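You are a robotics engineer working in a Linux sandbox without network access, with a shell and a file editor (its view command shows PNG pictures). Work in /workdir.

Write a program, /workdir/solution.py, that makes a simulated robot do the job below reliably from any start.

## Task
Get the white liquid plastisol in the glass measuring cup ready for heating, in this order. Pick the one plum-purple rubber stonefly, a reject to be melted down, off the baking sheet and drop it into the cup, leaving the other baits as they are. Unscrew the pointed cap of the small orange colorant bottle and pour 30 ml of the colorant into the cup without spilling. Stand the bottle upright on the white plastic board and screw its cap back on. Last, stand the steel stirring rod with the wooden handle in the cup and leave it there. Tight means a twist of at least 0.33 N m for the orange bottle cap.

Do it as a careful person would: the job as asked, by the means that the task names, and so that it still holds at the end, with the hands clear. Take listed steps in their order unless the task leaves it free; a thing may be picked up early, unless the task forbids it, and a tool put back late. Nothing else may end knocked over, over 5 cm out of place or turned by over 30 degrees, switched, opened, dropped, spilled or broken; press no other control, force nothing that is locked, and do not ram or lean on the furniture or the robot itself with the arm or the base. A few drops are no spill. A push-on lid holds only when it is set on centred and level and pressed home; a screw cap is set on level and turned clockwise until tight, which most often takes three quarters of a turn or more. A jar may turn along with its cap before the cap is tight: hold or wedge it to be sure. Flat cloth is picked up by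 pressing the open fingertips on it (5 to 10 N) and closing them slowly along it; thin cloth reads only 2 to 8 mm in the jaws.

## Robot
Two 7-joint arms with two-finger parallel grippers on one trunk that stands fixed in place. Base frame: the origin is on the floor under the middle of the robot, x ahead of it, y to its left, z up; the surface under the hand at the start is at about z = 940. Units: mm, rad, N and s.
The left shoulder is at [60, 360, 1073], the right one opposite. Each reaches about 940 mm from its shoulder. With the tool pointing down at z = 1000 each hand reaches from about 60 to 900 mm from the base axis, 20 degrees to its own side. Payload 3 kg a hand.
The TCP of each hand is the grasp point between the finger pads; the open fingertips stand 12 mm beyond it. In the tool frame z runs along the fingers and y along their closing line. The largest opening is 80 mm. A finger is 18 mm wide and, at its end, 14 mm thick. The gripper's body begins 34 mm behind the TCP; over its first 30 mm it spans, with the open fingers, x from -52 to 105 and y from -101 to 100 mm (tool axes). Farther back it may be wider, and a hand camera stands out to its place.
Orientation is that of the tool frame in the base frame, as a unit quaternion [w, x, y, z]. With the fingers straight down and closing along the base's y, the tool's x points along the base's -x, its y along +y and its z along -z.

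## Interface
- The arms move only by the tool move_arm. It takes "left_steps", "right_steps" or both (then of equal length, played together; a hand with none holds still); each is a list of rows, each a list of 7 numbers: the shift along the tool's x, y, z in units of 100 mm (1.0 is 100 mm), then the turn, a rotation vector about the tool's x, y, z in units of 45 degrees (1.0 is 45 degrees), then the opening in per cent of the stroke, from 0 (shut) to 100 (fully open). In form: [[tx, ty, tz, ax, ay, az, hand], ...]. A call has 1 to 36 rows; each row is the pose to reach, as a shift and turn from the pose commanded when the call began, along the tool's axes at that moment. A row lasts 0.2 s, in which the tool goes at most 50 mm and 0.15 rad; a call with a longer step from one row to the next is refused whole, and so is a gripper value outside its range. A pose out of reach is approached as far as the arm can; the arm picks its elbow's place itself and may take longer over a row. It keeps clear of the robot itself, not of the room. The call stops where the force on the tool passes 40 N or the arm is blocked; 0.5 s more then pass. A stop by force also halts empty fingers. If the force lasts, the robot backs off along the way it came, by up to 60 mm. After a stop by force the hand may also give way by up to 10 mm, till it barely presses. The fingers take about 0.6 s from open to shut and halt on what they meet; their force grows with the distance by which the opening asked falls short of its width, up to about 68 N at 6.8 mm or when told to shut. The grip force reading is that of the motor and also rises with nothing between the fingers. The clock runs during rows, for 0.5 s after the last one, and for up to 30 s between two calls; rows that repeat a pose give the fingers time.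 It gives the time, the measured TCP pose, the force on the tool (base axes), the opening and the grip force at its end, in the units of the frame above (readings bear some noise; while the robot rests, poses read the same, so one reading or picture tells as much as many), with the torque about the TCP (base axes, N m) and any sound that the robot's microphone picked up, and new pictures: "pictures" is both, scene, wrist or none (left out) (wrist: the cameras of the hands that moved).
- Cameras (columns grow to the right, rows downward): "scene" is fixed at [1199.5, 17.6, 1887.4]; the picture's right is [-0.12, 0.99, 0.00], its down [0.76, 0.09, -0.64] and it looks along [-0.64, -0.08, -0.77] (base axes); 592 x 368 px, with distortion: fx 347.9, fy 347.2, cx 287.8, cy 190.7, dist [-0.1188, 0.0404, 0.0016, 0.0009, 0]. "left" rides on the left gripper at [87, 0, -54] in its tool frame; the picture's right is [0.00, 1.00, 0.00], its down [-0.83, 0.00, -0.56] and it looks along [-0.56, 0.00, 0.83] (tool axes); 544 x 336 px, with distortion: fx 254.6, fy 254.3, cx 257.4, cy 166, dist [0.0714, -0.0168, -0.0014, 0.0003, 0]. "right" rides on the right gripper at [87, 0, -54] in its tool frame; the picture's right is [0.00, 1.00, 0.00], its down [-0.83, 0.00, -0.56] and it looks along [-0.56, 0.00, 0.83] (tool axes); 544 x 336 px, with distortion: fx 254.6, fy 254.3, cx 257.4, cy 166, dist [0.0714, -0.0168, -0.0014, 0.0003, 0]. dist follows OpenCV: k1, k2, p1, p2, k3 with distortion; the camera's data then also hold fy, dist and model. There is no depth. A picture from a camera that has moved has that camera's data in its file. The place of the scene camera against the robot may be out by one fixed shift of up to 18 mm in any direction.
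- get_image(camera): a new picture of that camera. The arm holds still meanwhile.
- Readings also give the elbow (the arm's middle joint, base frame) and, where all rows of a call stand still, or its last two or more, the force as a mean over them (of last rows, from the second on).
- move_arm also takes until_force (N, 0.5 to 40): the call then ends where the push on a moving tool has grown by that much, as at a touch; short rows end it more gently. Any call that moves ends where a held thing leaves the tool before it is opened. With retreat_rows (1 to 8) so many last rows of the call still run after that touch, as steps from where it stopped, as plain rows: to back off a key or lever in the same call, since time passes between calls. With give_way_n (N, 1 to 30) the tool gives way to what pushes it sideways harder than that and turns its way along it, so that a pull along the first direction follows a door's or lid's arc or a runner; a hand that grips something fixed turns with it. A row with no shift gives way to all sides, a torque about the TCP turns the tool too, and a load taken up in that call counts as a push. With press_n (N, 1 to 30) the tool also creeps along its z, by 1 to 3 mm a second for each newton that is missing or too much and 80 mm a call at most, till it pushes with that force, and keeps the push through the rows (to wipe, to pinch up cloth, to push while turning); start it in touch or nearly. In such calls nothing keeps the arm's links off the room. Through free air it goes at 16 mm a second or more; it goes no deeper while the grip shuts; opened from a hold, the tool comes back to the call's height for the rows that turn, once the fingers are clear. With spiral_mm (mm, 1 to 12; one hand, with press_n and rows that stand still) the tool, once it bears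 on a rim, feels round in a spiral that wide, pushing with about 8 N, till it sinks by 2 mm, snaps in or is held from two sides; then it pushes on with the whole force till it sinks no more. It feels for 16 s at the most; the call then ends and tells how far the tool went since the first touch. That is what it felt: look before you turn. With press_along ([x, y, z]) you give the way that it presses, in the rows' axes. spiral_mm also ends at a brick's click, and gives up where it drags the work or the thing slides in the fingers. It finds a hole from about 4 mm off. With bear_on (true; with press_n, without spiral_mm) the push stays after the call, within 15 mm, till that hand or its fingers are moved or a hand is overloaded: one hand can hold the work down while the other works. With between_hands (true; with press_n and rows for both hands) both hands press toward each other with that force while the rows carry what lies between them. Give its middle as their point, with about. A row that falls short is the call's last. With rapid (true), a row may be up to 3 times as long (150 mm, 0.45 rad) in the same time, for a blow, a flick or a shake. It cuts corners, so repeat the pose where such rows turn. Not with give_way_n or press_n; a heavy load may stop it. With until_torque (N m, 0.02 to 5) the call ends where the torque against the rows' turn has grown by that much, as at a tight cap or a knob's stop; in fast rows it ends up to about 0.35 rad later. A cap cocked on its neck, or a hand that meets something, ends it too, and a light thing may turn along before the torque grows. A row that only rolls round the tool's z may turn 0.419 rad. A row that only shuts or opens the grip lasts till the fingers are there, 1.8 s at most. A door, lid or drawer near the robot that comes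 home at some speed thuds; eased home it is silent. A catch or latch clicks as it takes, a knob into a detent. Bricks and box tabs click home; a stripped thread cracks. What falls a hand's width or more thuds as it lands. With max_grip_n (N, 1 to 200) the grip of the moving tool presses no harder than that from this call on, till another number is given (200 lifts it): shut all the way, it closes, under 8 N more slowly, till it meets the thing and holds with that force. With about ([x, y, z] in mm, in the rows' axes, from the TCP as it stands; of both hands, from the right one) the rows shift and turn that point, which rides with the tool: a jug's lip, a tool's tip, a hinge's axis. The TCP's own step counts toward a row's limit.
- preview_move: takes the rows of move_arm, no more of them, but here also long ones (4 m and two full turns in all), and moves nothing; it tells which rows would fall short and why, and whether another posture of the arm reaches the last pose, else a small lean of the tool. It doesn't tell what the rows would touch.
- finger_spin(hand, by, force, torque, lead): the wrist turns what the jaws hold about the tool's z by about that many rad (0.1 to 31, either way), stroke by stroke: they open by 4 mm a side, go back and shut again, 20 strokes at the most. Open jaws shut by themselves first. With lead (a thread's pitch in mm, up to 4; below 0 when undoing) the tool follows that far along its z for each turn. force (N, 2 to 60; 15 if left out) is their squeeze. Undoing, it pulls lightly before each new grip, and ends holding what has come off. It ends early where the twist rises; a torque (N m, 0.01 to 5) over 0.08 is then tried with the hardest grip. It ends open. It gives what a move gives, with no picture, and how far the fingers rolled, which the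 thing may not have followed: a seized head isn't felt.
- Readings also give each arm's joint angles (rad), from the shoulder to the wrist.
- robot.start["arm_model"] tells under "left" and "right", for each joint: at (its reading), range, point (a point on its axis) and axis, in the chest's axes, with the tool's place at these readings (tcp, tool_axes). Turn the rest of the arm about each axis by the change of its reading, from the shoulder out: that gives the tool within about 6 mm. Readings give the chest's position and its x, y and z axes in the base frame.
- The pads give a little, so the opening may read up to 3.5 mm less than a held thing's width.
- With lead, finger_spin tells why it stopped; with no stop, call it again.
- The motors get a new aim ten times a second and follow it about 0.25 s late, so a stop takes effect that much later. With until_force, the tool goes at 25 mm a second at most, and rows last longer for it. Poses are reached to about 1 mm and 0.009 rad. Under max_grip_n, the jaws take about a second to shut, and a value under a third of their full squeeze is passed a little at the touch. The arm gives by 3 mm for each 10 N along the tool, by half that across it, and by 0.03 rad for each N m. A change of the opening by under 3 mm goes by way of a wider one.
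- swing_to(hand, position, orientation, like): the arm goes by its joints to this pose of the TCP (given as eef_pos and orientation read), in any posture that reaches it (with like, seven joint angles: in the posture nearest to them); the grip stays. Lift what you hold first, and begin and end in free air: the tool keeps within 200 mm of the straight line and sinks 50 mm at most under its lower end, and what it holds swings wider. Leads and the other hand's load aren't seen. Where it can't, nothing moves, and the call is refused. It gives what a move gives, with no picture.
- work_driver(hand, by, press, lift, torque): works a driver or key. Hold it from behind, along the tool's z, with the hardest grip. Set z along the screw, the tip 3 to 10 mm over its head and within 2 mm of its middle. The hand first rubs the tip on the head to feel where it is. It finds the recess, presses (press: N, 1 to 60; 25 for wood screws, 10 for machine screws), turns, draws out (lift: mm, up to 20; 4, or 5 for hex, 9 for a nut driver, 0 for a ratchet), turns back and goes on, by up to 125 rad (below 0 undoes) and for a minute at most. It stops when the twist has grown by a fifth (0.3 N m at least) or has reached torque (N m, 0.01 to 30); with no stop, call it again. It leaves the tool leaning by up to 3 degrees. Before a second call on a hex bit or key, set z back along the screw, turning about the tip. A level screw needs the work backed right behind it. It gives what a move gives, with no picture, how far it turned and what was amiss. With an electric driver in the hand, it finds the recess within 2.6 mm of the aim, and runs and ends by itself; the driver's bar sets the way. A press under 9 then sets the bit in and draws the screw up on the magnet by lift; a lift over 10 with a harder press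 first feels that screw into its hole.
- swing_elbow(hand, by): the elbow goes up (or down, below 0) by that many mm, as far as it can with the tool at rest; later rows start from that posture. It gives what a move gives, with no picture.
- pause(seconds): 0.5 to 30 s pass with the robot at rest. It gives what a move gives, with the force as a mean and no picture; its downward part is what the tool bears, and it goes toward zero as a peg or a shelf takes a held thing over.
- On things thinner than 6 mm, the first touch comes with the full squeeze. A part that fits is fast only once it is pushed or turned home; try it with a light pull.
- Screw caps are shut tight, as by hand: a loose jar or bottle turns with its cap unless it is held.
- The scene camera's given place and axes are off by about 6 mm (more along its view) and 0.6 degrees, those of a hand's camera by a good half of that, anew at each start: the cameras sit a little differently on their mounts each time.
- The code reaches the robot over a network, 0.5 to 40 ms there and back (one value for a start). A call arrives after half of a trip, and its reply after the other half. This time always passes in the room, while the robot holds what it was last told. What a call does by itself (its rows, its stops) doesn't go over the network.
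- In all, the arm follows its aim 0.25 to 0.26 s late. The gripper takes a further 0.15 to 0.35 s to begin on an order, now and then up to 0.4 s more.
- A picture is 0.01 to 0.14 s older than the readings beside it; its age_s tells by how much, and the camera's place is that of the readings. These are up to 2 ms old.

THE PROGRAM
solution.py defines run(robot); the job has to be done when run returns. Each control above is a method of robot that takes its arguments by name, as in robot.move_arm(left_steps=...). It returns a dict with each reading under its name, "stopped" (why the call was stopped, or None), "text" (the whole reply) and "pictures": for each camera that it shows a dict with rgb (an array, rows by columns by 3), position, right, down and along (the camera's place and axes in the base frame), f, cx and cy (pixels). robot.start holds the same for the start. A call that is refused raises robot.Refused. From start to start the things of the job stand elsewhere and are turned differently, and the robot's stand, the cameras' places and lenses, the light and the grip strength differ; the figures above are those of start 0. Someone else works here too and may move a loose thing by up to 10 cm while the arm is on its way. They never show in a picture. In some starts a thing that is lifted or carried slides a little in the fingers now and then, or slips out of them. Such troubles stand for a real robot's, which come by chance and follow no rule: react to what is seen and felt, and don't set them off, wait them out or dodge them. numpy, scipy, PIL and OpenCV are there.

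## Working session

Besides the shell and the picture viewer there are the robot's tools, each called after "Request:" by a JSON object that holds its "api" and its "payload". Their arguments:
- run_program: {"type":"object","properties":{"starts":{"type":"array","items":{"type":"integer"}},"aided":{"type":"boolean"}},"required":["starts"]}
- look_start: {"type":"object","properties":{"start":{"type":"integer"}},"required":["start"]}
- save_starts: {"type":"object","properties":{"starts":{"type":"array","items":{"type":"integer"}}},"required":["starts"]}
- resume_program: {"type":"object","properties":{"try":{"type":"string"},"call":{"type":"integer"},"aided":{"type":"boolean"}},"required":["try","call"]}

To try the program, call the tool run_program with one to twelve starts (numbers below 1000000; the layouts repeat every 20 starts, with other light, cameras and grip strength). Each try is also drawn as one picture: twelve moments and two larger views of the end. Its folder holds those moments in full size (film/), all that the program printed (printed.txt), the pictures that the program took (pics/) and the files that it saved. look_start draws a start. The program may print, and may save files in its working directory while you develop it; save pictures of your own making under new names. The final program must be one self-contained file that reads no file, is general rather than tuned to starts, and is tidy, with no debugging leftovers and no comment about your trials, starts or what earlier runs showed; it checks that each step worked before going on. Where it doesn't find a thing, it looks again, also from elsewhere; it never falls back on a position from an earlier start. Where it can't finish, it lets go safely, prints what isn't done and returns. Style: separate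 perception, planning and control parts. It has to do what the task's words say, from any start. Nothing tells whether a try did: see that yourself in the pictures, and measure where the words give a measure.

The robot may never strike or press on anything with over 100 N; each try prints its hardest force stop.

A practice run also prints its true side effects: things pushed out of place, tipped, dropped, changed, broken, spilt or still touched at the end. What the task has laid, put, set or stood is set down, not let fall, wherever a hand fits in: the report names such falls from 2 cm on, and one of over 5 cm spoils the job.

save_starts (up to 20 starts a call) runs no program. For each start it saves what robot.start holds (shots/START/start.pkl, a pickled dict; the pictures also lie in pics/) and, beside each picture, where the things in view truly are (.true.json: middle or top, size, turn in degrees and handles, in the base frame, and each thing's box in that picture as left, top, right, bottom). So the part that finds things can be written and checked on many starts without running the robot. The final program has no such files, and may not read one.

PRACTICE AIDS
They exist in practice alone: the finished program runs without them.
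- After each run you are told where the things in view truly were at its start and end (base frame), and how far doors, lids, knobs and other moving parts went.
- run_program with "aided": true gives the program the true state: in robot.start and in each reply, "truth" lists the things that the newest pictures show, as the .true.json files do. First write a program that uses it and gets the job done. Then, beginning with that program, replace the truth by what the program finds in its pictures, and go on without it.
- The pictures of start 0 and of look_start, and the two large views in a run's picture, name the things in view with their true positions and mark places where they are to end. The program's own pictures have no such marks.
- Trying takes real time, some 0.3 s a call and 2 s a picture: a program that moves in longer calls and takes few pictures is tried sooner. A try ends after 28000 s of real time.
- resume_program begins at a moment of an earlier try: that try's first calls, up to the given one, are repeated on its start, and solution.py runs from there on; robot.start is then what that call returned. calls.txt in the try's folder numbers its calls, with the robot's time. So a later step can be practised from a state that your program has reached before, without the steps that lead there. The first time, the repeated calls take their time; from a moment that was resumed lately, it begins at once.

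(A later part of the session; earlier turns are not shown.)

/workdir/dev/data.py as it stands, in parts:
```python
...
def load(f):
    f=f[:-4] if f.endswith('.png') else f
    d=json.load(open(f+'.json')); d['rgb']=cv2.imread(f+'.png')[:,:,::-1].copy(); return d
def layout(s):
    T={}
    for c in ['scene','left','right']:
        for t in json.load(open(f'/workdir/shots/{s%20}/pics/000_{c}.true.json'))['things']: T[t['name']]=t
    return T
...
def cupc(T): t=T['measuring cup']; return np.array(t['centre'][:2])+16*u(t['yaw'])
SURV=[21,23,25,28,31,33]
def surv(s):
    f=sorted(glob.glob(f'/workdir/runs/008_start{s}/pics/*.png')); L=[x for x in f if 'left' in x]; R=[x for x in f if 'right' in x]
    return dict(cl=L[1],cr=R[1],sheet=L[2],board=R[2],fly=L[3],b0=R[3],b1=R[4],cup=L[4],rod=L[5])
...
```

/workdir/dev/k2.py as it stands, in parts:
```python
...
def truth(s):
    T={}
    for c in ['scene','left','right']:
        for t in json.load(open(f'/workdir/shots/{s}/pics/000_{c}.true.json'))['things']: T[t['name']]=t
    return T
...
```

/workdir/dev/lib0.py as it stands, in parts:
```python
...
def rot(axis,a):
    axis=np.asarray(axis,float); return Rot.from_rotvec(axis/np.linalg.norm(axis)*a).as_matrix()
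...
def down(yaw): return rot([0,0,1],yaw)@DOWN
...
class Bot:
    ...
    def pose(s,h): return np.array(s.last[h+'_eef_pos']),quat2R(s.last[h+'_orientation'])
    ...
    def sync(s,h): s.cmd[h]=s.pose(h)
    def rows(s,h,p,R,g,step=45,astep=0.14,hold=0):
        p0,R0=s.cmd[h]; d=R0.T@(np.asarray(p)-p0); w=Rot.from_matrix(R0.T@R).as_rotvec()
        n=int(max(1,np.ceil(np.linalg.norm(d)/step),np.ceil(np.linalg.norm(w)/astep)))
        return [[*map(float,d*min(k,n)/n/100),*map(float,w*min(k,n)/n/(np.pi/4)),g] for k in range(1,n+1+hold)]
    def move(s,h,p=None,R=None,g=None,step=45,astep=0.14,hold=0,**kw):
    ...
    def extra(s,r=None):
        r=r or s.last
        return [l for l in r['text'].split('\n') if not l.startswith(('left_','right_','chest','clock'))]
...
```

View /tmp/m1.png

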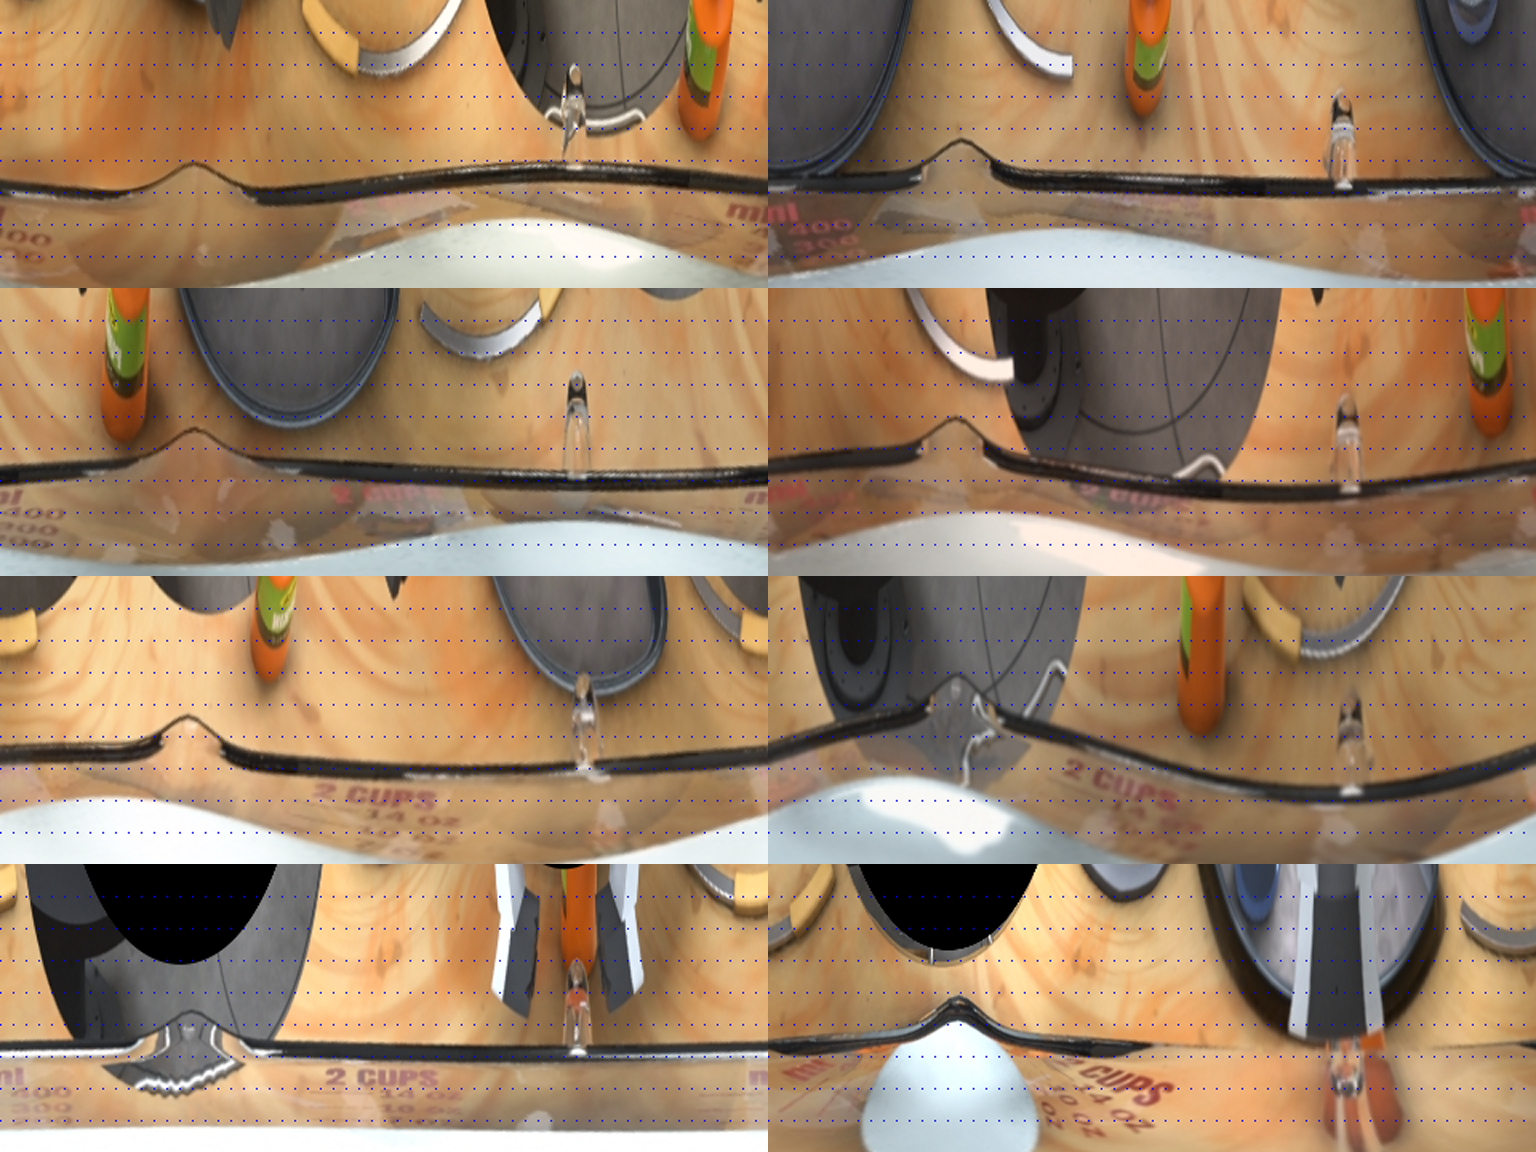

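View /tmp/m2.png

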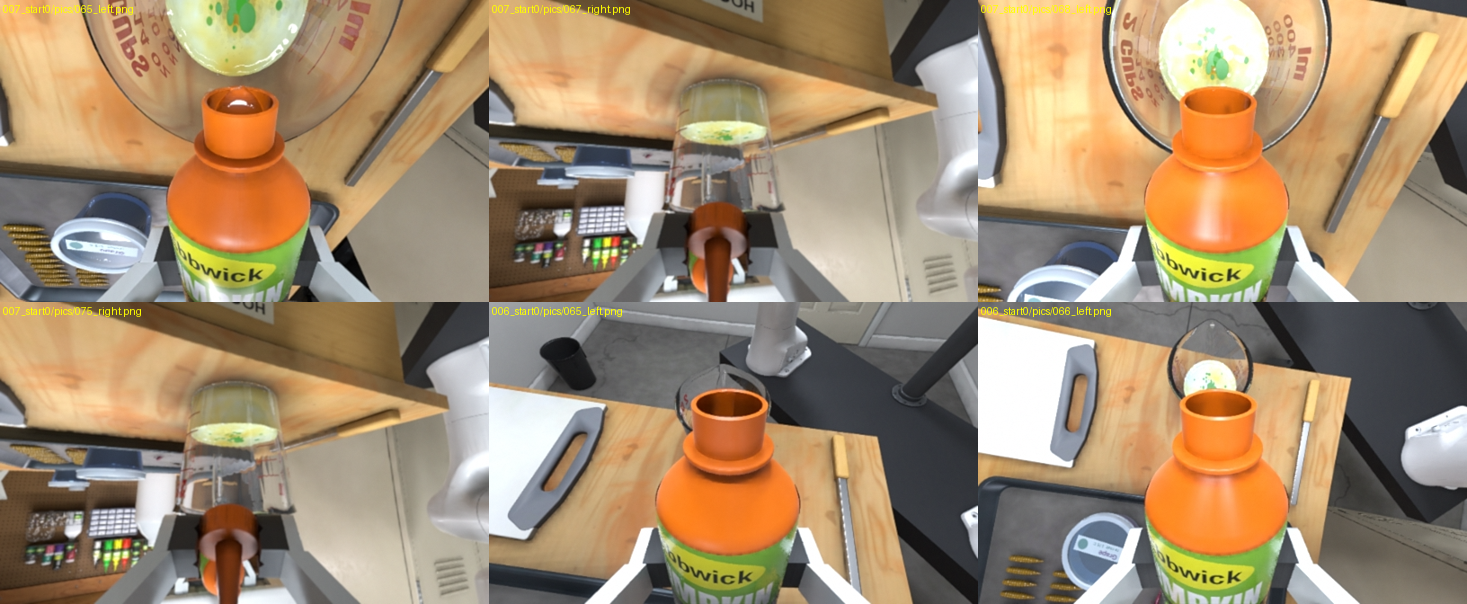

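```bash
mkdir -p /workdir/src; cd /workdir; cat > src/p0_head.py <<'E'
"""Get the plastisol in the measuring cup ready for heating.

The plum stonefly is dropped into the cup, 30 ml of colorant are poured in, the bottle is stood
on the board and capped, and the stirring rod is stood in the cup. Units: mm, rad, N and s.
"""
from dataclasses import dataclass

import cv2
import numpy as np
from scipy import ndimage
from scipy.optimize import least_squares
from scipy.spatial.transform import Rotation

# Sizes of the things; heights are given above what they stand on.
TABLE_Z = 940.0
CUP_HEIGHT, CUP_RIM_RADIUS, CUP_FLOOR = 116.0, 53.0, 4.0
LIQUID_HEIGHT, LIQUID_RADIUS = 37.0, 41.5
TUB_HEIGHT, TUB_RADIUS = 65.0, 57.0
BOARD_HEIGHT, BOARD_WIDTH = 11.0, 225.0
FLY_HEIGHT = 8.0
ROD_STEEL, ROD_HANDLE, ROD_AXIS_HEIGHT = 150.0, 72.0, 8.0
BOTTLE_RADIUS, MOUTH_HEIGHT, MOUTH_RADIUS, BOTTLE_HEIGHT = 22.0, 126.0, 8.8, 161.0
BODY_OUTLINE = [(20, 0), (22, 2), (22, 95), (21.4, 97), (10, 111), (9, 113.5), (11.7, 114), (11.7, 116), (8.8, 116.5)]
NECK_OUTLINE = [(MOUTH_RADIUS, 117), (MOUTH_RADIUS, MOUTH_HEIGHT)]
CAP_OUTLINE = [(12, 118), (12, 130), (11, 131), (4.8, 131), (2, BOTTLE_HEIGHT)]

CAMERA_IN_TOOL = np.array([87.0, 0.0, -54.0])
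CAMERA_AXES_IN_TOOL = np.array([[0.0, -0.83, -0.56], [1.0, 0.0, 0.0], [0.0, -0.56, 0.83]])
UP = np.array([0.0, 0.0, 1.0])
deg = np.radians


def heading(angle):
    return np.array([np.cos(angle), np.sin(angle), 0.0])


def bearing(vector):
    return float(np.arctan2(vector[1], vector[0]))


def wrap(angle):
    return (angle + np.pi) % (2 * np.pi) - np.pi


def at_height(point, z):
    return np.array([point[0], point[1], z], float)


def apart(a, b):
    """Distance of two points as seen from above."""
    return float(np.hypot(a[0] - b[0], a[1] - b[1]))


def turned(rotation_vector):
    return Rotation.from_rotvec(rotation_vector).as_matrix()


E
cat > src/p1_see.py <<'E'
# ======================================== Perception ========================================

class View:
    """A picture of a hand camera with its geometry and its colour measures."""

    def __init__(self, picture, finger_gap):
        self.origin = np.array(picture["position"], float)
        u, _, v = np.linalg.svd(np.column_stack([picture["right"], picture["down"], picture["along"]]))
        self.axes = u @ v
        self.matrix = np.array([[picture["f"], 0, picture["cx"]], [0, picture["fy"], picture["cy"]], [0, 0, 1.0]])
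        self.distortion = np.array(picture["dist"], float)
        rgb = cv2.GaussianBlur(np.asarray(picture["rgb"], np.float32), (0, 0), 0.6)
        self.rgb = rgb / self._colour_cast(rgb)
        self.fingers = self._finger_mask(finger_gap)
        red, green, blue = np.moveaxis(self.rgb, 2, 0)
        top = self.rgb.max(axis=2)
        self.light = np.log(self.rgb.mean(axis=2) + 8)
        self.white = np.log(self.rgb.min(axis=2) + 8)
        self.saturation = (top - self.rgb.min(axis=2)) / (top + 6)
        self.redness = (red - green) / (red + 6)
        self.blueness = (blue - green) / (top + 6)

    @staticmethod
    def _colour_cast(rgb):
        top, low = rgb.max(axis=2), rgb.min(axis=2)
        grey = rgb[(low > 0.72 * top) & (top > 40) & (top < 245)]
        if len(grey) < 2000:
            return np.ones(3, np.float32)
        return np.median(grey / grey.mean(axis=1, keepdims=True), axis=0)

    def _finger_mask(self, gap):
        mask = np.zeros(self.rgb.shape[:2], np.uint8)
        for side in (-1, 1):
            sections = [[(x, side * (gap / 2 + y), z) for x in (-13, 13) for y in span]
                        for z, span in ((14, (-4, 19)), (-12, (-4, 21)), (-30, (0, 30)), (-45, (4, 32)))]
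            for near, far in zip(sections, sections[1:]):
                corners = self._pixels((np.array(near + far) - CAMERA_IN_TOOL) @ CAMERA_AXES_IN_TOOL)
                cv2.fillConvexPoly(mask, cv2.convexHull(corners.astype(np.int32)), 1)
        return mask.astype(bool)

    def _pixels(self, local):
        depth = np.maximum(local[..., 2], 1e-3)
        x, y = local[..., 0] / depth, local[..., 1] / depth
        k1, k2, p1, p2 = self.distortion[:4]
        r2 = np.minimum(x * x + y * y, 2.5)
        gain = 1 + k1 * r2 + k2 * r2 * r2
        xd = x * gain + 2 * p1 * x * y + p2 * (r2 + 2 * x * x)
        yd = y * gain + 2 * p2 * x * y + p1 * (r2 + 2 * y * y)
        pixels = np.stack([xd, yd], axis=-1) * np.diag(self.matrix)[:2] + self.matrix[:2, 2]
        return np.where((x * x + y * y < 6)[..., None], pixels, -1000.0)

    def project(self, points):
        return self._pixels((np.asarray(points, float) - self.origin) @ self.axes)

    def rays(self, pixels):
        flat = cv2.undistortPoints(np.asarray(pixels, float).reshape(-1, 1, 2), self.matrix, self.distortion)
        rays = np.c_[flat.reshape(-1, 2), np.ones(len(flat))] @ self.axes.T
        return rays / np.linalg.norm(rays, axis=1, keepdims=True)

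    def on_level(self, pixels, z):
        rays = self.rays(pixels)
        return self.origin + rays * ((z - self.origin[2]) / np.minimum(rays[:, 2:], -1e-3))

    def sample(self, measure, points):
        """The measure at a 2-D array of points in space; NaN where they are not seen."""
        pixels = self.project(points).astype(np.float32)
        image = np.where(self.fingers, np.nan, measure).astype(np.float32)
        return cv2.remap(image, pixels[..., 0], pixels[..., 1], cv2.INTER_LINEAR,
                         borderMode=cv2.BORDER_CONSTANT, borderValue=np.nan)

    def middle(self, z):
        """The point on the level z that the camera looks at."""
        return self.on_level([self.matrix[:2, 2]], z)[0]


def level_grid(centre, reach, step, yaw=0.0):
    """A square of points round centre; the second index runs along yaw."""
    ticks = np.arange(-round(reach / step), round(reach / step) + 1) * step
    return centre + ticks[None, :, None] * heading(yaw) + ticks[:, None, None] * heading(yaw + np.pi / 2)


def evidence(contrast, full):
    """A contrast as a number from 0 (none, or not seen) to 1 (full)."""
    return np.clip(np.nan_to_num(contrast) / full, 0, 1)


def ring_score(view, measure, centre, reach, step, radii, contrast):
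    """For each point of the grid, the mean over the circle of contrast(measure at each of radii)."""
    margin, size = int(max(radii) / step) + 2, 2 * round(reach / step) + 1
    plan = view.sample(measure, level_grid(centre, (size // 2 + margin) * step, step))
    angles = np.linspace(0, 2 * np.pi, 60, endpoint=False)
    total = np.zeros((size, size))
    for angle in angles:
        corners = [np.round(margin + radius / step * heading(angle)).astype(int) for radius in radii]
        total += contrast(*[plan[j:j + size, i:i + size] for i, j, _ in corners])
    return total / len(angles)


def best_on_grid(score, centre, reach):
    """Coarse-to-fine search for the greatest score(centre, reach, step): (point, its score)."""
    for step in (2.0, 0.5):
        scores = ndimage.gaussian_filter(score(centre, reach, step), 1.0 / step)
        index = np.unravel_index(scores.argmax(), scores.shape)
        centre, reach = level_grid(centre, reach, step)[index], 5.0
    return centre, float(scores[index])


def find_cup(view, near=None, reach=400.0):
    """The cup's axis by its dark rim and its pale liquid: (point on the table, score up to 2)."""
    def score(centre, half, step):
        rim = ring_score(view, view.light, at_height(centre, TABLE_Z + CUP_HEIGHT), half, step,
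                         CUP_RIM_RADIUS + np.array([-6, 0, 5]),
                         lambda inner, ring, outer: evidence(np.minimum(inner, outer) - ring, 0.4))
        liquid = ring_score(view, view.white, at_height(centre, TABLE_Z + LIQUID_HEIGHT), half, step,
                            LIQUID_RADIUS + np.array([-6, 6]), lambda inner, outer: evidence(inner - outer, 0.5))
        return rim + liquid

    return best_on_grid(score, at_height(view.middle(TABLE_Z) if near is None else near, TABLE_Z), reach)


def find_cup_handle(view, axis):
    """The bearing of the cup's handle, which lies opposite the spout, in a view from above."""
    rim = at_height(axis, TABLE_Z + CUP_HEIGHT)
    angles = deg(np.arange(0, 360, 2.0))

    def light(offsets, radii, drop=0.0):
        around = angles[:, None] + offsets
        return view.sample(view.light, rim + np.stack(
            [radii * np.cos(around), radii * np.sin(around), np.full(around.shape, -drop)], axis=-1))

    def dark_line(offsets, radii, width):
        sides = np.minimum(light(offsets, radii - width), light(offsets, radii + width))
        return evidence(sides - light(offsets, radii), 0.3).mean(axis=1)

    lip = deg(np.arange(-14, 15, 2.0))
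    lip_radii = 64.5 - 7.5 * (np.abs(lip) / deg(14)) ** 1.4
    spout = np.max([dark_line(lip + np.pi, lip_radii + shift, 2.0) for shift in (-1, 0, 1)], axis=0)
    spout -= dark_line(lip + np.pi, np.full(len(lip), CUP_RIM_RADIUS), 5.5)
    radii = np.arange(60.0, 92.0, 2.0)
    strips = np.array([light(offset / radii, radii, 10.0) for offset in np.arange(-6.0, 6.1, 1.5)])
    handle = evidence(np.abs(np.diff(strips, axis=0)), 0.2).mean(axis=(0, 2))
    return float(angles[ndimage.gaussian_filter1d(spout + handle, 1.5, mode="wrap").argmax()])


def find_tub(view):
    """The axis of the bait tub by the white ring of its lid, or None."""
    def score(centre, half, step):
        return ring_score(view, view.white, centre, half, step, (40, 52, 63),
                          lambda inner, ring, outer: evidence(ring - np.maximum(inner, outer), 0.3))

    axis, quality = best_on_grid(score, view.middle(TABLE_Z + TUB_HEIGHT), 300.0)
    return at_height(axis, TABLE_Z) if quality > 0.45 else None


@dataclass
class Lying:
    """A thing that lies flat: a point of it and the direction in which it points."""
    point: np.ndarray
    yaw: float


def find_board(view):
    """The middle and the long direction of the white board, or None if it is not wholly in view."""
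    step = 2.0
    grid = level_grid(view.middle(TABLE_Z + BOARD_HEIGHT), 450.0, step)
    white = view.sample(view.white, grid)
    bright = (white > np.nanpercentile(white, 96) - 0.35) & (view.sample(view.saturation, grid) < 0.2)
    labels, count = ndimage.label(ndimage.binary_opening(bright, iterations=3))
    for label in range(1, count + 1):
        points = grid[labels == label][:, :2].astype(np.float32)
        centre, sides, angle = cv2.minAreaRect(points)
        if abs(min(sides) - BOARD_WIDTH) < 20 and 260 < max(sides) < 420 and len(points) * step ** 2 > 50000:
            return Lying(at_height(points.mean(axis=0), TABLE_Z + BOARD_HEIGHT),
                         deg(angle + (90 if sides[1] > sides[0] else 0)))
    return None


def find_fly(view, cup=None):
    """The thick part and the direction of the plum stonefly, or None. The cup's red print is left out."""
    plum = (view.redness > 0.3) & (view.blueness > 0.03) & (view.rgb[..., 0] > 1.15 * view.rgb[..., 2]) & ~view.fingers
    if cup is not None:
        outline = view.project([cup + 62 * heading(a) + z * UP for a in np.arange(0, 6.3, 0.3) for z in (0, CUP_HEIGHT)])
        outline = outline[outline[:, 0] > -1000]
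        if len(outline) > 2:
            plum &= cv2.fillConvexPoly(np.zeros(plum.shape, np.uint8), cv2.convexHull(outline.astype(np.int32)), 1) == 0
    labels, count = ndimage.label(ndimage.binary_dilation(plum, iterations=2))
    best, most = None, 0.0
    for label in range(1, count + 1):
        pixels = np.argwhere(plum & (labels == label))[:, ::-1]
        if len(pixels) < 10:
            continue
        points = view.on_level(pixels, TABLE_Z + FLY_HEIGHT)
        centre = points.mean(axis=0)
        spreads, directions = np.linalg.eigh(np.cov(points[:, :2].T))
        area = len(pixels) * (np.linalg.norm(centre - view.origin) / view.matrix[0, 0]) ** 2
        strength = area * view.blueness[pixels[:, 1], pixels[:, 0]].mean()
        if 3.5 < np.sqrt(spreads[1]) < 18 and 40 < area < 600 and strength > most:
            best, most = Lying(centre, bearing(directions[:, 1])), strength
    return best


def find_clutter(view, fly):
    """Points of other small things that lie round the fly."""
    grid = level_grid(fly.point, 60.0, 1.0, fly.yaw)
    light = view.sample(view.light, grid)
    seen = np.isfinite(light)
    light = np.where(seen, light, np.nanmedian(light))
    odd = np.abs(light - ndimage.median_filter(light, 21)) > 0.25
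    odd = ndimage.binary_opening(odd & ndimage.binary_erosion(seen, iterations=4))
    odd[60 - 11:60 + 12, 60 - 30:60 + 31] = False
    return grid[odd][::4]


def find_rod(view, near=None, reach=300.0):
    """The joint of steel and handle and the direction of the steel's tip: (Lying, score up to 3)."""
    def search(centre, half, step, yaws):
        def run(image, start, end):
            """Mean of the image from start to end (mm) along the rod."""
            return np.roll(ndimage.uniform_filter1d(image, round((end - start) / step), axis=1),
                           -round((start + end) / 2 / step), axis=1)

        def beside(image, offset):
            return np.roll(image, -round(offset / step), axis=0)

        best, margin = (None, -np.inf), round(ROD_STEEL / step)
        for yaw in yaws:
            grid = level_grid(centre, half + ROD_STEEL, step, yaw)
            colour, light = view.sample(view.saturation, grid), view.sample(view.light, grid)
            core = (beside(colour, -3) + colour + beside(colour, 3)) / 3
            steel = evidence(np.minimum(beside(colour, -10), beside(colour, 10)) - core, 0.35)
            edges = sum(np.abs(beside(image, 2) - beside(image, -2)) for image in (light, 1.5 * colour))
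            edges = ndimage.maximum_filter1d(evidence(edges, 0.25), round(4 / step) + 1, axis=0)
            handle = (beside(edges, -9) + beside(edges, 9)) / 2 * evidence(core - 0.1, 0.15)
            joint = evidence(run(np.nan_to_num(core), -8, -1) - run(np.nan_to_num(core, nan=1), 1, 8), 0.5)
            score = 1.5 * run(steel, 0, ROD_STEEL) + run(handle, -ROD_HANDLE, 0) + 0.5 * joint
            score, grid = (array[margin:-margin, margin:-margin] for array in (score, grid))
            index = np.unravel_index(ndimage.gaussian_filter(score, 1.0).argmax(), score.shape)
            if score[index] > best[1]:
                best = Lying(grid[index], float(yaw)), float(score[index])
        return best

    level = TABLE_Z + ROD_AXIS_HEIGHT + 3
    rod, _ = search(at_height(view.middle(level) if near is None else near, level), reach, 2.5, deg(np.arange(-180, 180, 4)))
    return search(rod.point, 12.0, 1.0, rod.yaw + deg(np.arange(-4, 4.1, 0.5)))


E
cat > dev/build.py <<'E'
import glob,sys
src=''.join(open(f).read() for f in sorted(glob.glob('/workdir/src/p[0-9]_*.py')))
open('/workdir/dev/sol.py','w').write(src)
if len(sys.argv)>1:
    open('/workdir/solution.py','w').write(src+(open(sys.argv[1]).read() if sys.argv[1]!='clean' else ''))
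E
python3 dev/build.py; cat > /tmp/a.py <<'E'
import sys,time; sys.path.insert(0,'/workdir/dev')
from data import *; from sol import *
np.set_printoptions(precision=1,suppress=True)
for s in SURV:
    T=json.load(open(f'runs/008_start{s}/truth.json')); F=surv(s); V={k:View(load(v),32 if k=='fly' else 80) for k,v in F.items()}
    print('==',s,cupc(T)-cupc(layout(s))); c=cupc(T); t=time.time()
    for k in ('cl','cr','sheet','board','cup'):
        p,q=find_cup(V[k]); print('  cup',k,p[:2]-c,'%.2f'%q,end='')
    print('  handle err',np.degrees(wrap(find_cup_handle(V['cup'],p)-np.radians(T['measuring cup']['yaw']+180))).round(),'t',round(time.time()-t,1))
    for k in ('cl','sheet','fly','cr'):
        f=find_fly(V[k],np.r_[c,940]); print('  fly',k,f and (f.point[:2]-T['plum stonefly']['centre'][:2],round(np.degrees(f.yaw)%180)),end='')
    tb=find_tub(V['sheet']); print('  tub',None if tb is None else tb[:2]-T['tub lid']['centre'][:2],find_tub(V['cup']), len(find_clutter(V['fly'],find_fly(V['fly']))))
    b=find_board(V['board']); print('  board',b and (b.point[:2]-T['white board']['top'][:2],round(np.degrees(b.yaw)%180)),end=''); t=time.time()
    r=T['stirring rod']; j=np.array(r['centre'][:2])-39*u(r['yaw'])
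    for k in ('cl','rod','sheet','board'):
        f,q=find_rod(V[k]); d=f.point[:2]-j; print('  rod',k,np.array([d@u(r['yaw']),d@u(r['yaw']+90)]),round(np.degrees(wrap(f.yaw-np.radians(r['yaw']))),1),'%.2f'%q,end='')
    print(' t',round(time.time()-t,1))
E
python3 /tmp/a.py
```

```text
== 21 [0. 0.]
  cup cl [-4.   3.8] 1.19  cup cr [4.8 1.1] 1.13  cup sheet [276.6 115.5] 0.66  cup board [460.8 182.1] 0.58  cup cup [-3. -2.] 1.78  handle err 0.0 t 1.5
  fly cl (array([-10.4,  -1.3]), 38)  fly sheet (array([-5.4, -2.2]), 36)  fly fly (array([-1. , -6.2]), 37)  fly cr (array([1.3, 0.4]), 39)  tub [-8.7 -1.3] None 0
  board (array([0.4, 1.4]), 135)  rod cl [ 9.2 -2.9] 0.5 1.95  rod rod [11.9 -1.2] 1.0 2.32  rod sheet [-402.4  136.9] 106.0 1.73  rod board [-334.   259.2] 96.0 1.61 t 21.1
== 23 [0. 0.]
  cup cl [-5.   4.4] 0.67  cup cr [-5.7 -8.1] 1.04  cup sheet [190.2  13.1] 0.63  cup board [189.   42.7] 0.56  cup cup [-0.1  1.9] 1.75  handle err 1.0 t 2.1
  fly cl None  fly sheet (array([ 4.6, -1.7]), 36)  fly fly (array([4.2, 0.5]), 39)  fly cr None  tub [ 0.4 -4.1] None 0
  board (array([-1.6, -3. ]), 134)  rod cl [4.4 1.2] -0.5 2.37  rod rod [4.7 2.6] -1.0 2.39  rod sheet [-17.4 457.7] 48.5 1.77  rod board [123.1 410.2] -76.0 1.51 t 26.5
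== 25 [0. 0.]
  cup cl [3.6 1.3] 1.26  cup cr [7.3 1.9] 1.17  cup sheet [241.1  -0. ] 0.61  cup board [506.4  68.4] 0.62  cup cup [3.8 0.9] 1.71  handle err 1.0 t 2.3
  fly cl (array([-1.6,  5.1]), 38)  fly sheet (array([2.1, 2.7]), 37)  fly fly (array([1.1, 1.4]), 38)  fly cr (array([15. , 14.9]), 39)  tub [-0.9  1.5] None 0
  board (array([ 7.9, -0.8]), 135)  rod cl [ 1.1 -0.1] 0.5 2.47  rod rod [1.1 1.8] 0.0 2.60  rod sheet [ 472.  -280.8] -87.0 1.86  rod board [ 357.7 -381.5] -93.0 1.68 t 25.8
== 28 [0. 0.]
  cup cl [-2.1 12. ] 1.27  cup cr [-2.5  3.4] 1.21  cup sheet [317.3 135.5] 0.65  cup board [288.  124.7] 0.55  cup cup [-2.1  5.6] 1.67  handle err 0.0 t 1.8
  fly cl (array([1.8, 5.7]), 37)  fly sheet (array([4.8, 4.7]), 37)  fly fly (array([-0.1,  2.2]), 37)  fly cr (array([-1. ,  4.3]), 40)  tub [0.7 4.8] None 0
  board (array([-1.8,  3.2]), 135)  rod cl [-3.3  1.1] 0.5 2.03  rod rod [ 1.1 -0.7] 0.5 2.33  rod sheet [-256.2  428.6] 69.5 1.65  rod board [-120.3  469.9] 59.5 1.55 t 18.2
== 31 [0. 0.]
  cup cl [-2.5  0.9] 1.72  cup cr [ 0. -5.] 1.05  cup sheet [319.1   4.5] 0.65  cup board [545.7  32.2] 0.58  cup cup [-3.2  0.6] 1.79  handle err 0.0 t 1.1
  fly cl (array([-0.9,  7. ]), 37)  fly sheet (array([4.1, 6.4]), 38)  fly fly (array([-0.8,  4.8]), 39)  fly cr (array([10.8,  6.8]), 38)  tub [0.5 6.6] None 0
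  board (array([3.5, 0.9]), 135)  rod cl [4.  1.7] -0.5 2.69  rod rod [5.1 4.1] -1.0 2.39  rod sheet [ 394.5 -286.9] -81.5 1.80  rod board [ 284.  -403.3] -88.0 1.63 t 16.5
== 33 [0. 0.]
  cup cl [-8.9 -8.1] 1.14  cup cr [-7.9 -9.3] 1.19  cup sheet [329.   56.7] 0.74  cup board [521.2  69. ] 0.52  cup cup [-7.8 -8.8] 1.56  handle err 6.0 t 1.2
  fly cl None  fly sheet (array([-4. , -2.3]), 38)  fly fly (array([ 0.3, -5.8]), 38)  fly cr (array([-4. , -1.9]), 41)  tub [-5.9 -8.2] None 0
  board (array([-7.4, -3.7]), 135)  rod cl [0.4 8. ] 0.5 2.63  rod rod [2.2 8.6] 0.0 2.79  rod sheet [-114.9 -366.9] -174.0 1.71  rod board [-220.3 -244.4] 178.0 1.52 t 15.8
```

```bash
cd /workdir; cat > solution.py <<'E'
import sys,time,pickle,json; sys.path.insert(0,'/workdir/dev')
from lib0 import *
def view(cam,yaw,tilt):
    R=down(np.radians(yaw))@rot([0,1,0],np.radians(tilt)); return np.array(cam,float)-R@[87,0,-54],R
def run(robot):
    b=Bot(robot); TT={t['name']:t for t in robot.start['truth']}
    def both(L,Rr,**kw):
        l=b.rows('left',*L,0); r=b.rows('right',*Rr,0); n=max(len(l),len(r))+1
        l+=l[-1:]*(n-len(l)); r+=r[-1:]*(n-len(r))
        b.last=robot.move_arm(left_steps=l,right_steps=r,**kw); b.cmd['left']=L; b.cmd['right']=Rr
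        for h in b.cmd:
            if np.linalg.norm(b.pose(h)[0]-b.cmd[h][0])>4: print('short',h,b.extra()); b.sync(h)
        for t in b.last.get('truth',[]): TT[t['name']]=t
    both(view([400,170,1330],0,25),view([430,-175,1330],0,25),pictures='wrist')
    both(view([520,200,1300],75,25),view([500,-230,1300],90,25),pictures='wrist')
    both(view([600,230,1270],0,5),view([620,-250,1310],0,5),pictures='wrist')
    both(view([560,260,1290],-80,20),view([560,-180,1290],-70,20),pictures='wrist')
    bo=TT['orange colorant bottle']['centre']; cu=TT['measuring cup']; ro=TT['stirring rod']
    b.move('left',[500,330,1250],down(0),g=0)
    b.move('right',[bo[0],bo[1],1160.],down(np.radians(40)),g=60)
    b.move('right',[bo[0],bo[1],1125.],hold=1,pictures='wrist')
    for t in b.last.get('truth',[]): TT[t['name']]=t
    b.move('right',[500,-380,1250],down(np.radians(0)))
    y=np.radians(cu['yaw']); c=np.array(cu['centre'][:2])+16*np.array([np.cos(y),np.sin(y)])
    b.move('left',*view([c[0],c[1],1260],-30,25),hold=1,pictures='wrist')
    json.dump(TT,open('truth.json','w'))
E
```

```text
(no output)
```

Request:
{"api": "run_program", "payload": {"starts": [22,24,26,27,32,33], "aided": true}}

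```text
start 22: the program ran to its end; ended at 22 s after 9 calls; force stops 0; side effects: none; picture: runs/011_start22/film.png
truly, at the start (base frame, mm): plum stonefly middle [704.0, 218.0, 947.0], turned 37.0 degrees; measuring cup middle [371.0, -8.0, 998.0], turned 136.0 degrees; orange colorant bottle middle [504.0, -104.0, 1003.0], turned 68.0 degrees; white board top [743.0, -261.0, 950.0], turned -45.0 degrees; stirring rod middle [317.0, 143.0, 948.0], turned -115.0 degrees; orange bottle cap middle [504.0, -104.0, 1080.0], turned 68.0 degrees; tub lid middle [703.0, 91.0, 999.0], turned -45.0 degrees; black stonefly middle [640.0, 357.0, 947.0], turned 10.0 degrees; brown stonefly middle [701.0, 359.0, 947.0], turned 125.0 degrees; brown stonefly middle [725.0, 324.0, 947.0], turned 105.0 degrees; black stonefly middle [659.0, 393.0, 947.0], turned 5.0 degrees; plastisol puck middle [703.0, 91.0, 967.0], turned -45.0 degrees; bait tub middle [703.0, 91.0, 974.0], turned -45.0 degrees; baking sheet middle [752.0, 195.0, 952.0], turned -43.0 degrees; plastic board middle [743.0, -261.0, 945.0], turned -45.0 degrees; lime stonefly middle [815.0, 240.0, 948.0]
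truly, at the end (base frame, mm): plum stonefly middle [704.0, 218.0, 947.0], turned 37.0 degrees; measuring cup middle [371.0, -8.0, 998.0], turned 136.0 degrees; orange colorant bottle middle [504.0, -104.0, 1003.0], turned 68.0 degrees; white board top [743.0, -261.0, 950.0], turned -45.0 degrees; stirring rod middle [317.0, 143.0, 948.0], turned -115.0 degrees; orange bottle cap middle [504.0, -104.0, 1080.0], turned 68.0 degrees; tub lid middle [703.0, 91.0, 999.0], turned -45.0 degrees; hook drawer middle [518.0, 29.0, 835.0], slid to 0.0 (shut 0.0, open 300.0); plastisol puck middle [703.0, 91.0, 967.0], turned -45.0 degrees; bait tub middle [703.0, 91.0, 974.0], turned -45.0 degrees; plastic board middle [743.0, -261.0, 945.0], turned -45.0 degrees; amber grub middle [771.0, 81.0, 949.0]
truly, parts that move: hook drawer slides from 0 (shut) to 300 (open) mm: 0 at the start, 0 to 0 on the way, 0 at the end; tool drawer slides from 0 (shut) to 300 (open) mm: 0 at the start, 0 to 0 on the way, 0 at the end

start 24: the program ran to its end; ended at 23 s after 9 calls; force stops 0; side effects: none; picture: runs/011_start24/film.png
truly, at the start (base frame, mm): plum stonefly middle [739.0, 183.0, 947.0], turned 37.0 degrees; measuring cup middle [451.0, 84.0, 998.0], turned 44.0 degrees; orange colorant bottle middle [424.0, -59.0, 1003.0], turned -112.0 degrees; white board top [778.0, -297.0, 950.0], turned -45.0 degrees; stirring rod middle [414.0, 209.0, 948.0], turned 48.0 degrees; orange bottle cap middle [424.0, -59.0, 1080.0], turned -112.0 degrees; black stonefly middle [675.0, 321.0, 947.0], turned 10.0 degrees; tub lid middle [738.0, 55.0, 999.0], turned -45.0 degrees; black stonefly middle [695.0, 357.0, 947.0], turned 5.0 degrees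; brown stonefly middle [737.0, 324.0, 947.0], turned 125.0 degrees; plastisol puck middle [738.0, 55.0, 967.0], turned -45.0 degrees; bait tub middle [738.0, 55.0, 974.0], turned -45.0 degrees; brown stonefly middle [761.0, 288.0, 947.0], turned 105.0 degrees
truly, at the end (base frame, mm): plum stonefly middle [739.0, 183.0, 947.0], turned 37.0 degrees; measuring cup middle [451.0, 84.0, 998.0], turned 44.0 degrees; orange colorant bottle middle [424.0, -59.0, 1003.0], turned -112.0 degrees; white board top [778.0, -297.0, 950.0], turned -45.0 degrees; stirring rod middle [414.0, 209.0, 948.0], turned 48.0 degrees; orange bottle cap middle [424.0, -59.0, 1080.0], turned -112.0 degrees; tub lid middle [738.0, 55.0, 999.0], turned -45.0 degrees; plastisol puck middle [738.0, 55.0, 967.0], turned -45.0 degrees; bait tub middle [738.0, 55.0, 974.0], turned -45.0 degrees; hook drawer middle [553.0, -7.0, 835.0], slid to 0.0 (shut 0.0, open 300.0); amber grub middle [807.0, 46.0, 949.0]; baking sheet middle [788.0, 160.0, 952.0], turned -43.0 degrees; black stonefly middle [675.0, 321.0, 947.0], turned 10.0 degrees; olive grub middle [832.0, 60.0, 949.0], turned -43.0 degrees; brown stonefly middle [761.0, 288.0, 947.0], turned 105.0 degrees; olive grub middle [846.0, 73.0, 949.0], turned -43.0 degrees
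truly, parts that move: hook drawer slides from 0 (shut) to 300 (open) mm: 0 at the start, 0 to 0 on the way, 0 at the end

start 26: the program ran to its end; ended at 23 s after 9 calls; force stops 0; side effects: none; picture: runs/011_start26/film.png
truly, at the start (base frame, mm): plum stonefly middle [704.0, 218.0, 947.0], turned 37.0 degrees; measuring cup middle [406.0, 34.0, 998.0], turned -154.0 degrees; orange colorant bottle middle [556.0, -117.0, 1003.0], turned -140.0 degrees; white board top [742.0, -262.0, 950.0], turned -45.0 degrees; stirring rod middle [314.0, 139.0, 948.0], turned 48.0 degrees; orange bottle cap middle [556.0, -117.0, 1080.0], turned -140.0 degrees; tub lid middle [703.0, 90.0, 999.0], turned -45.0 degrees; black stonefly middle [640.0, 356.0, 947.0], turned 10.0 degrees; brown stonefly middle [701.0, 359.0, 947.0], turned 125.0 degrees; plastisol puck middle [703.0, 90.0, 967.0], turned -45.0 degrees; brown stonefly middle [725.0, 324.0, 947.0], turned 105.0 degrees; black stonefly middle [659.0, 393.0, 947.0], turned 5.0 degrees; bait tub middle [703.0, 90.0, 974.0], turned -45.0 degrees; baking sheet middle [752.0, 195.0, 952.0], turned -43.0 degrees; lime stonefly middle [815.0, 240.0, 948.0]
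truly, at the end (base frame, mm): plum stonefly middle [704.0, 218.0, 947.0], turned 37.0 degrees; measuring cup middle [406.0, 34.0, 998.0], turned -154.0 degrees; orange colorant bottle middle [556.0, -117.0, 1003.0], turned -140.0 degrees; white board top [742.0, -262.0, 950.0], turned -45.0 degrees; stirring rod middle [314.0, 139.0, 948.0], turned 48.0 degrees; orange bottle cap middle [556.0, -117.0, 1080.0], turned -140.0 degrees; tub lid middle [703.0, 90.0, 999.0], turned -45.0 degrees; plastisol puck middle [703.0, 90.0, 967.0], turned -45.0 degrees; bait tub middle [703.0, 90.0, 974.0], turned -45.0 degrees; hook drawer middle [518.0, 29.0, 835.0], slid to 0.0 (shut 0.0, open 300.0); plastic board middle [742.0, -262.0, 945.0], turned -45.0 degrees; amber grub middle [771.0, 81.0, 949.0]; olive grub middle [796.0, 95.0, 949.0], turned -43.0 degrees; baking sheet middle [752.0, 195.0, 952.0], turned -43.0 degrees
truly, parts that move: hook drawer slides from 0 (shut) to 300 (open) mm: 0 at the start, 0 to 0 on the way, 0 at the end; tool drawer slides from 0 (shut) to 300 (open) mm: 0 at the start, 0 to 0 on the way, 0 at the end

start 27: the program ran to its end; ended at 23 s after 9 calls; force stops 0; side effects: none; picture: runs/011_start27/film.png
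truly, at the start (base frame, mm): plum stonefly middle [739.0, 253.0, 947.0], turned 37.0 degrees; measuring cup middle [482.0, 97.0, 998.0], turned 109.0 degrees; orange colorant bottle middle [590.0, -69.0, 1003.0], turned -119.0 degrees; white board top [778.0, -226.0, 950.0], turned -45.0 degrees; stirring rod middle [374.0, 176.0, 948.0], turned 45.0 degrees; orange bottle cap middle [590.0, -69.0, 1080.0], turned -119.0 degrees; tub lid middle [738.0, 126.0, 999.0], turned -45.0 degrees
truly, at the end (base frame, mm): plum stonefly middle [739.0, 253.0, 947.0], turned 37.0 degrees; measuring cup middle [482.0, 97.0, 998.0], turned 109.0 degrees; orange colorant bottle middle [590.0, -69.0, 1003.0], turned -119.0 degrees; white board top [778.0, -226.0, 950.0], turned -45.0 degrees; stirring rod middle [374.0, 176.0, 948.0], turned 45.0 degrees; orange bottle cap middle [590.0, -69.0, 1080.0], turned -119.0 degrees; tub lid middle [738.0, 126.0, 999.0], turned -45.0 degrees; plastisol puck middle [738.0, 126.0, 967.0], turned -45.0 degrees; bait tub middle [738.0, 126.0, 974.0], turned -45.0 degrees; hook drawer middle [553.0, 64.0, 835.0], slid to 0.0 (shut 0.0, open 300.0); amber grub middle [807.0, 116.0, 949.0]; baking sheet middle [788.0, 231.0, 952.0], turned -43.0 degrees; olive grub middle [832.0, 130.0, 949.0], turned -43.0 degrees; olive grub middle [846.0, 144.0, 949.0], turned -43.0 degrees; olive grub middle [863.0, 155.0, 949.0], turned -43.0 degrees; olive grub middle [874.0, 67.0, 949.0], turned -43.0 degrees
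truly, parts that move: hook drawer slides from 0 (shut) to 300 (open) mm: 0 at the start, 0 to 0 on the way, 0 at the end

start 32: the program ran to its end; ended at 23 s after 9 calls; force stops 0; side effects: none; picture: runs/011_start32/film.png
truly, at the start (base frame, mm): plum stonefly middle [704.0, 289.0, 947.0], turned 37.0 degrees; measuring cup middle [496.0, 117.0, 998.0], turned -41.0 degrees; orange colorant bottle middle [378.0, 76.0, 1003.0], turned 151.0 degrees; white board top [742.0, -191.0, 950.0], turned -45.0 degrees; stirring rod middle [307.0, 186.0, 948.0], turned 63.0 degrees; orange bottle cap middle [378.0, 76.0, 1080.0], turned 151.0 degrees; black stonefly middle [640.0, 427.0, 947.0], turned 10.0 degrees
truly, at the end (base frame, mm): plum stonefly middle [704.0, 289.0, 947.0], turned 37.0 degrees; measuring cup middle [496.0, 117.0, 998.0], turned -41.0 degrees; orange colorant bottle middle [378.0, 76.0, 1003.0], turned 151.0 degrees; white board top [742.0, -191.0, 950.0], turned -45.0 degrees; stirring rod middle [307.0, 186.0, 948.0], turned 63.0 degrees; orange bottle cap middle [378.0, 76.0, 1080.0], turned 151.0 degrees; tub lid middle [703.0, 161.0, 999.0], turned -45.0 degrees; plastisol puck middle [703.0, 161.0, 967.0], turned -45.0 degrees; bait tub middle [703.0, 161.0, 974.0], turned -45.0 degrees; amber grub middle [771.0, 152.0, 949.0]; olive grub middle [796.0, 166.0, 949.0], turned -43.0 degrees; hook drawer middle [518.0, 99.0, 835.0], slid to 0.0 (shut 0.0, open 300.0); baking sheet middle [752.0, 266.0, 952.0], turned -43.0 degrees; olive grub middle [811.0, 179.0, 949.0], turned -43.0 degrees; olive grub middle [839.0, 102.0, 949.0], turned -43.0 degrees; olive grub middle [827.0, 191.0, 949.0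], turned -43.0 degrees
truly, parts that move: hook drawer slides from 0 (shut) to 300 (open) mm: 0 at the start, 0 to 0 on the way, 0 at the end; tool drawer slides from 0 (shut) to 300 (open) mm: 0 at the start, 0 to 0 on the way, 0 at the end

start 33: the program ran to its end; ended at 24 s after 9 calls; force stops 0; side effects: none; picture: runs/011_start33/film.png
truly, at the start (base frame, mm): plum stonefly middle [739.0, 253.0, 947.0], turned 37.0 degrees; measuring cup middle [399.0, 54.0, 998.0], turned -126.0 degrees; orange colorant bottle middle [523.0, 19.0, 1003.0], turned 48.0 degrees; white board top [778.0, -226.0, 950.0], turned -45.0 degrees; stirring rod middle [499.0, 148.0, 948.0], turned 132.0 degrees; orange bottle cap middle [523.0, 19.0, 1080.0], turned 48.0 degrees; plastic board middle [778.0, -226.0, 945.0], turned -45.0 degrees
truly, at the end (base frame, mm): plum stonefly middle [739.0, 253.0, 947.0], turned 37.0 degrees; measuring cup middle [399.0, 54.0, 998.0], turned -126.0 degrees; orange colorant bottle middle [523.0, 19.0, 1003.0], turned 48.0 degrees; white board top [778.0, -226.0, 950.0], turned -45.0 degrees; stirring rod middle [499.0, 148.0, 948.0], turned 132.0 degrees; orange bottle cap middle [523.0, 19.0, 1080.0], turned 48.0 degrees; hook drawer middle [553.0, 64.0, 835.0], slid to 0.0 (shut 0.0, open 300.0); tub lid middle [738.0, 126.0, 999.0], turned -45.0 degrees; plastisol puck middle [738.0, 126.0, 967.0], turned -45.0 degrees; bait tub middle [738.0, 126.0, 974.0], turned -45.0 degrees; plastic board middle [778.0, -226.0, 945.0], turned -45.0 degrees; amber grub middle [807.0, 116.0, 949.0]
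truly, parts that move: hook drawer slides from 0 (shut) to 300 (open) mm: 0 at the start, 0 to 0 on the way, 0 at the end
```

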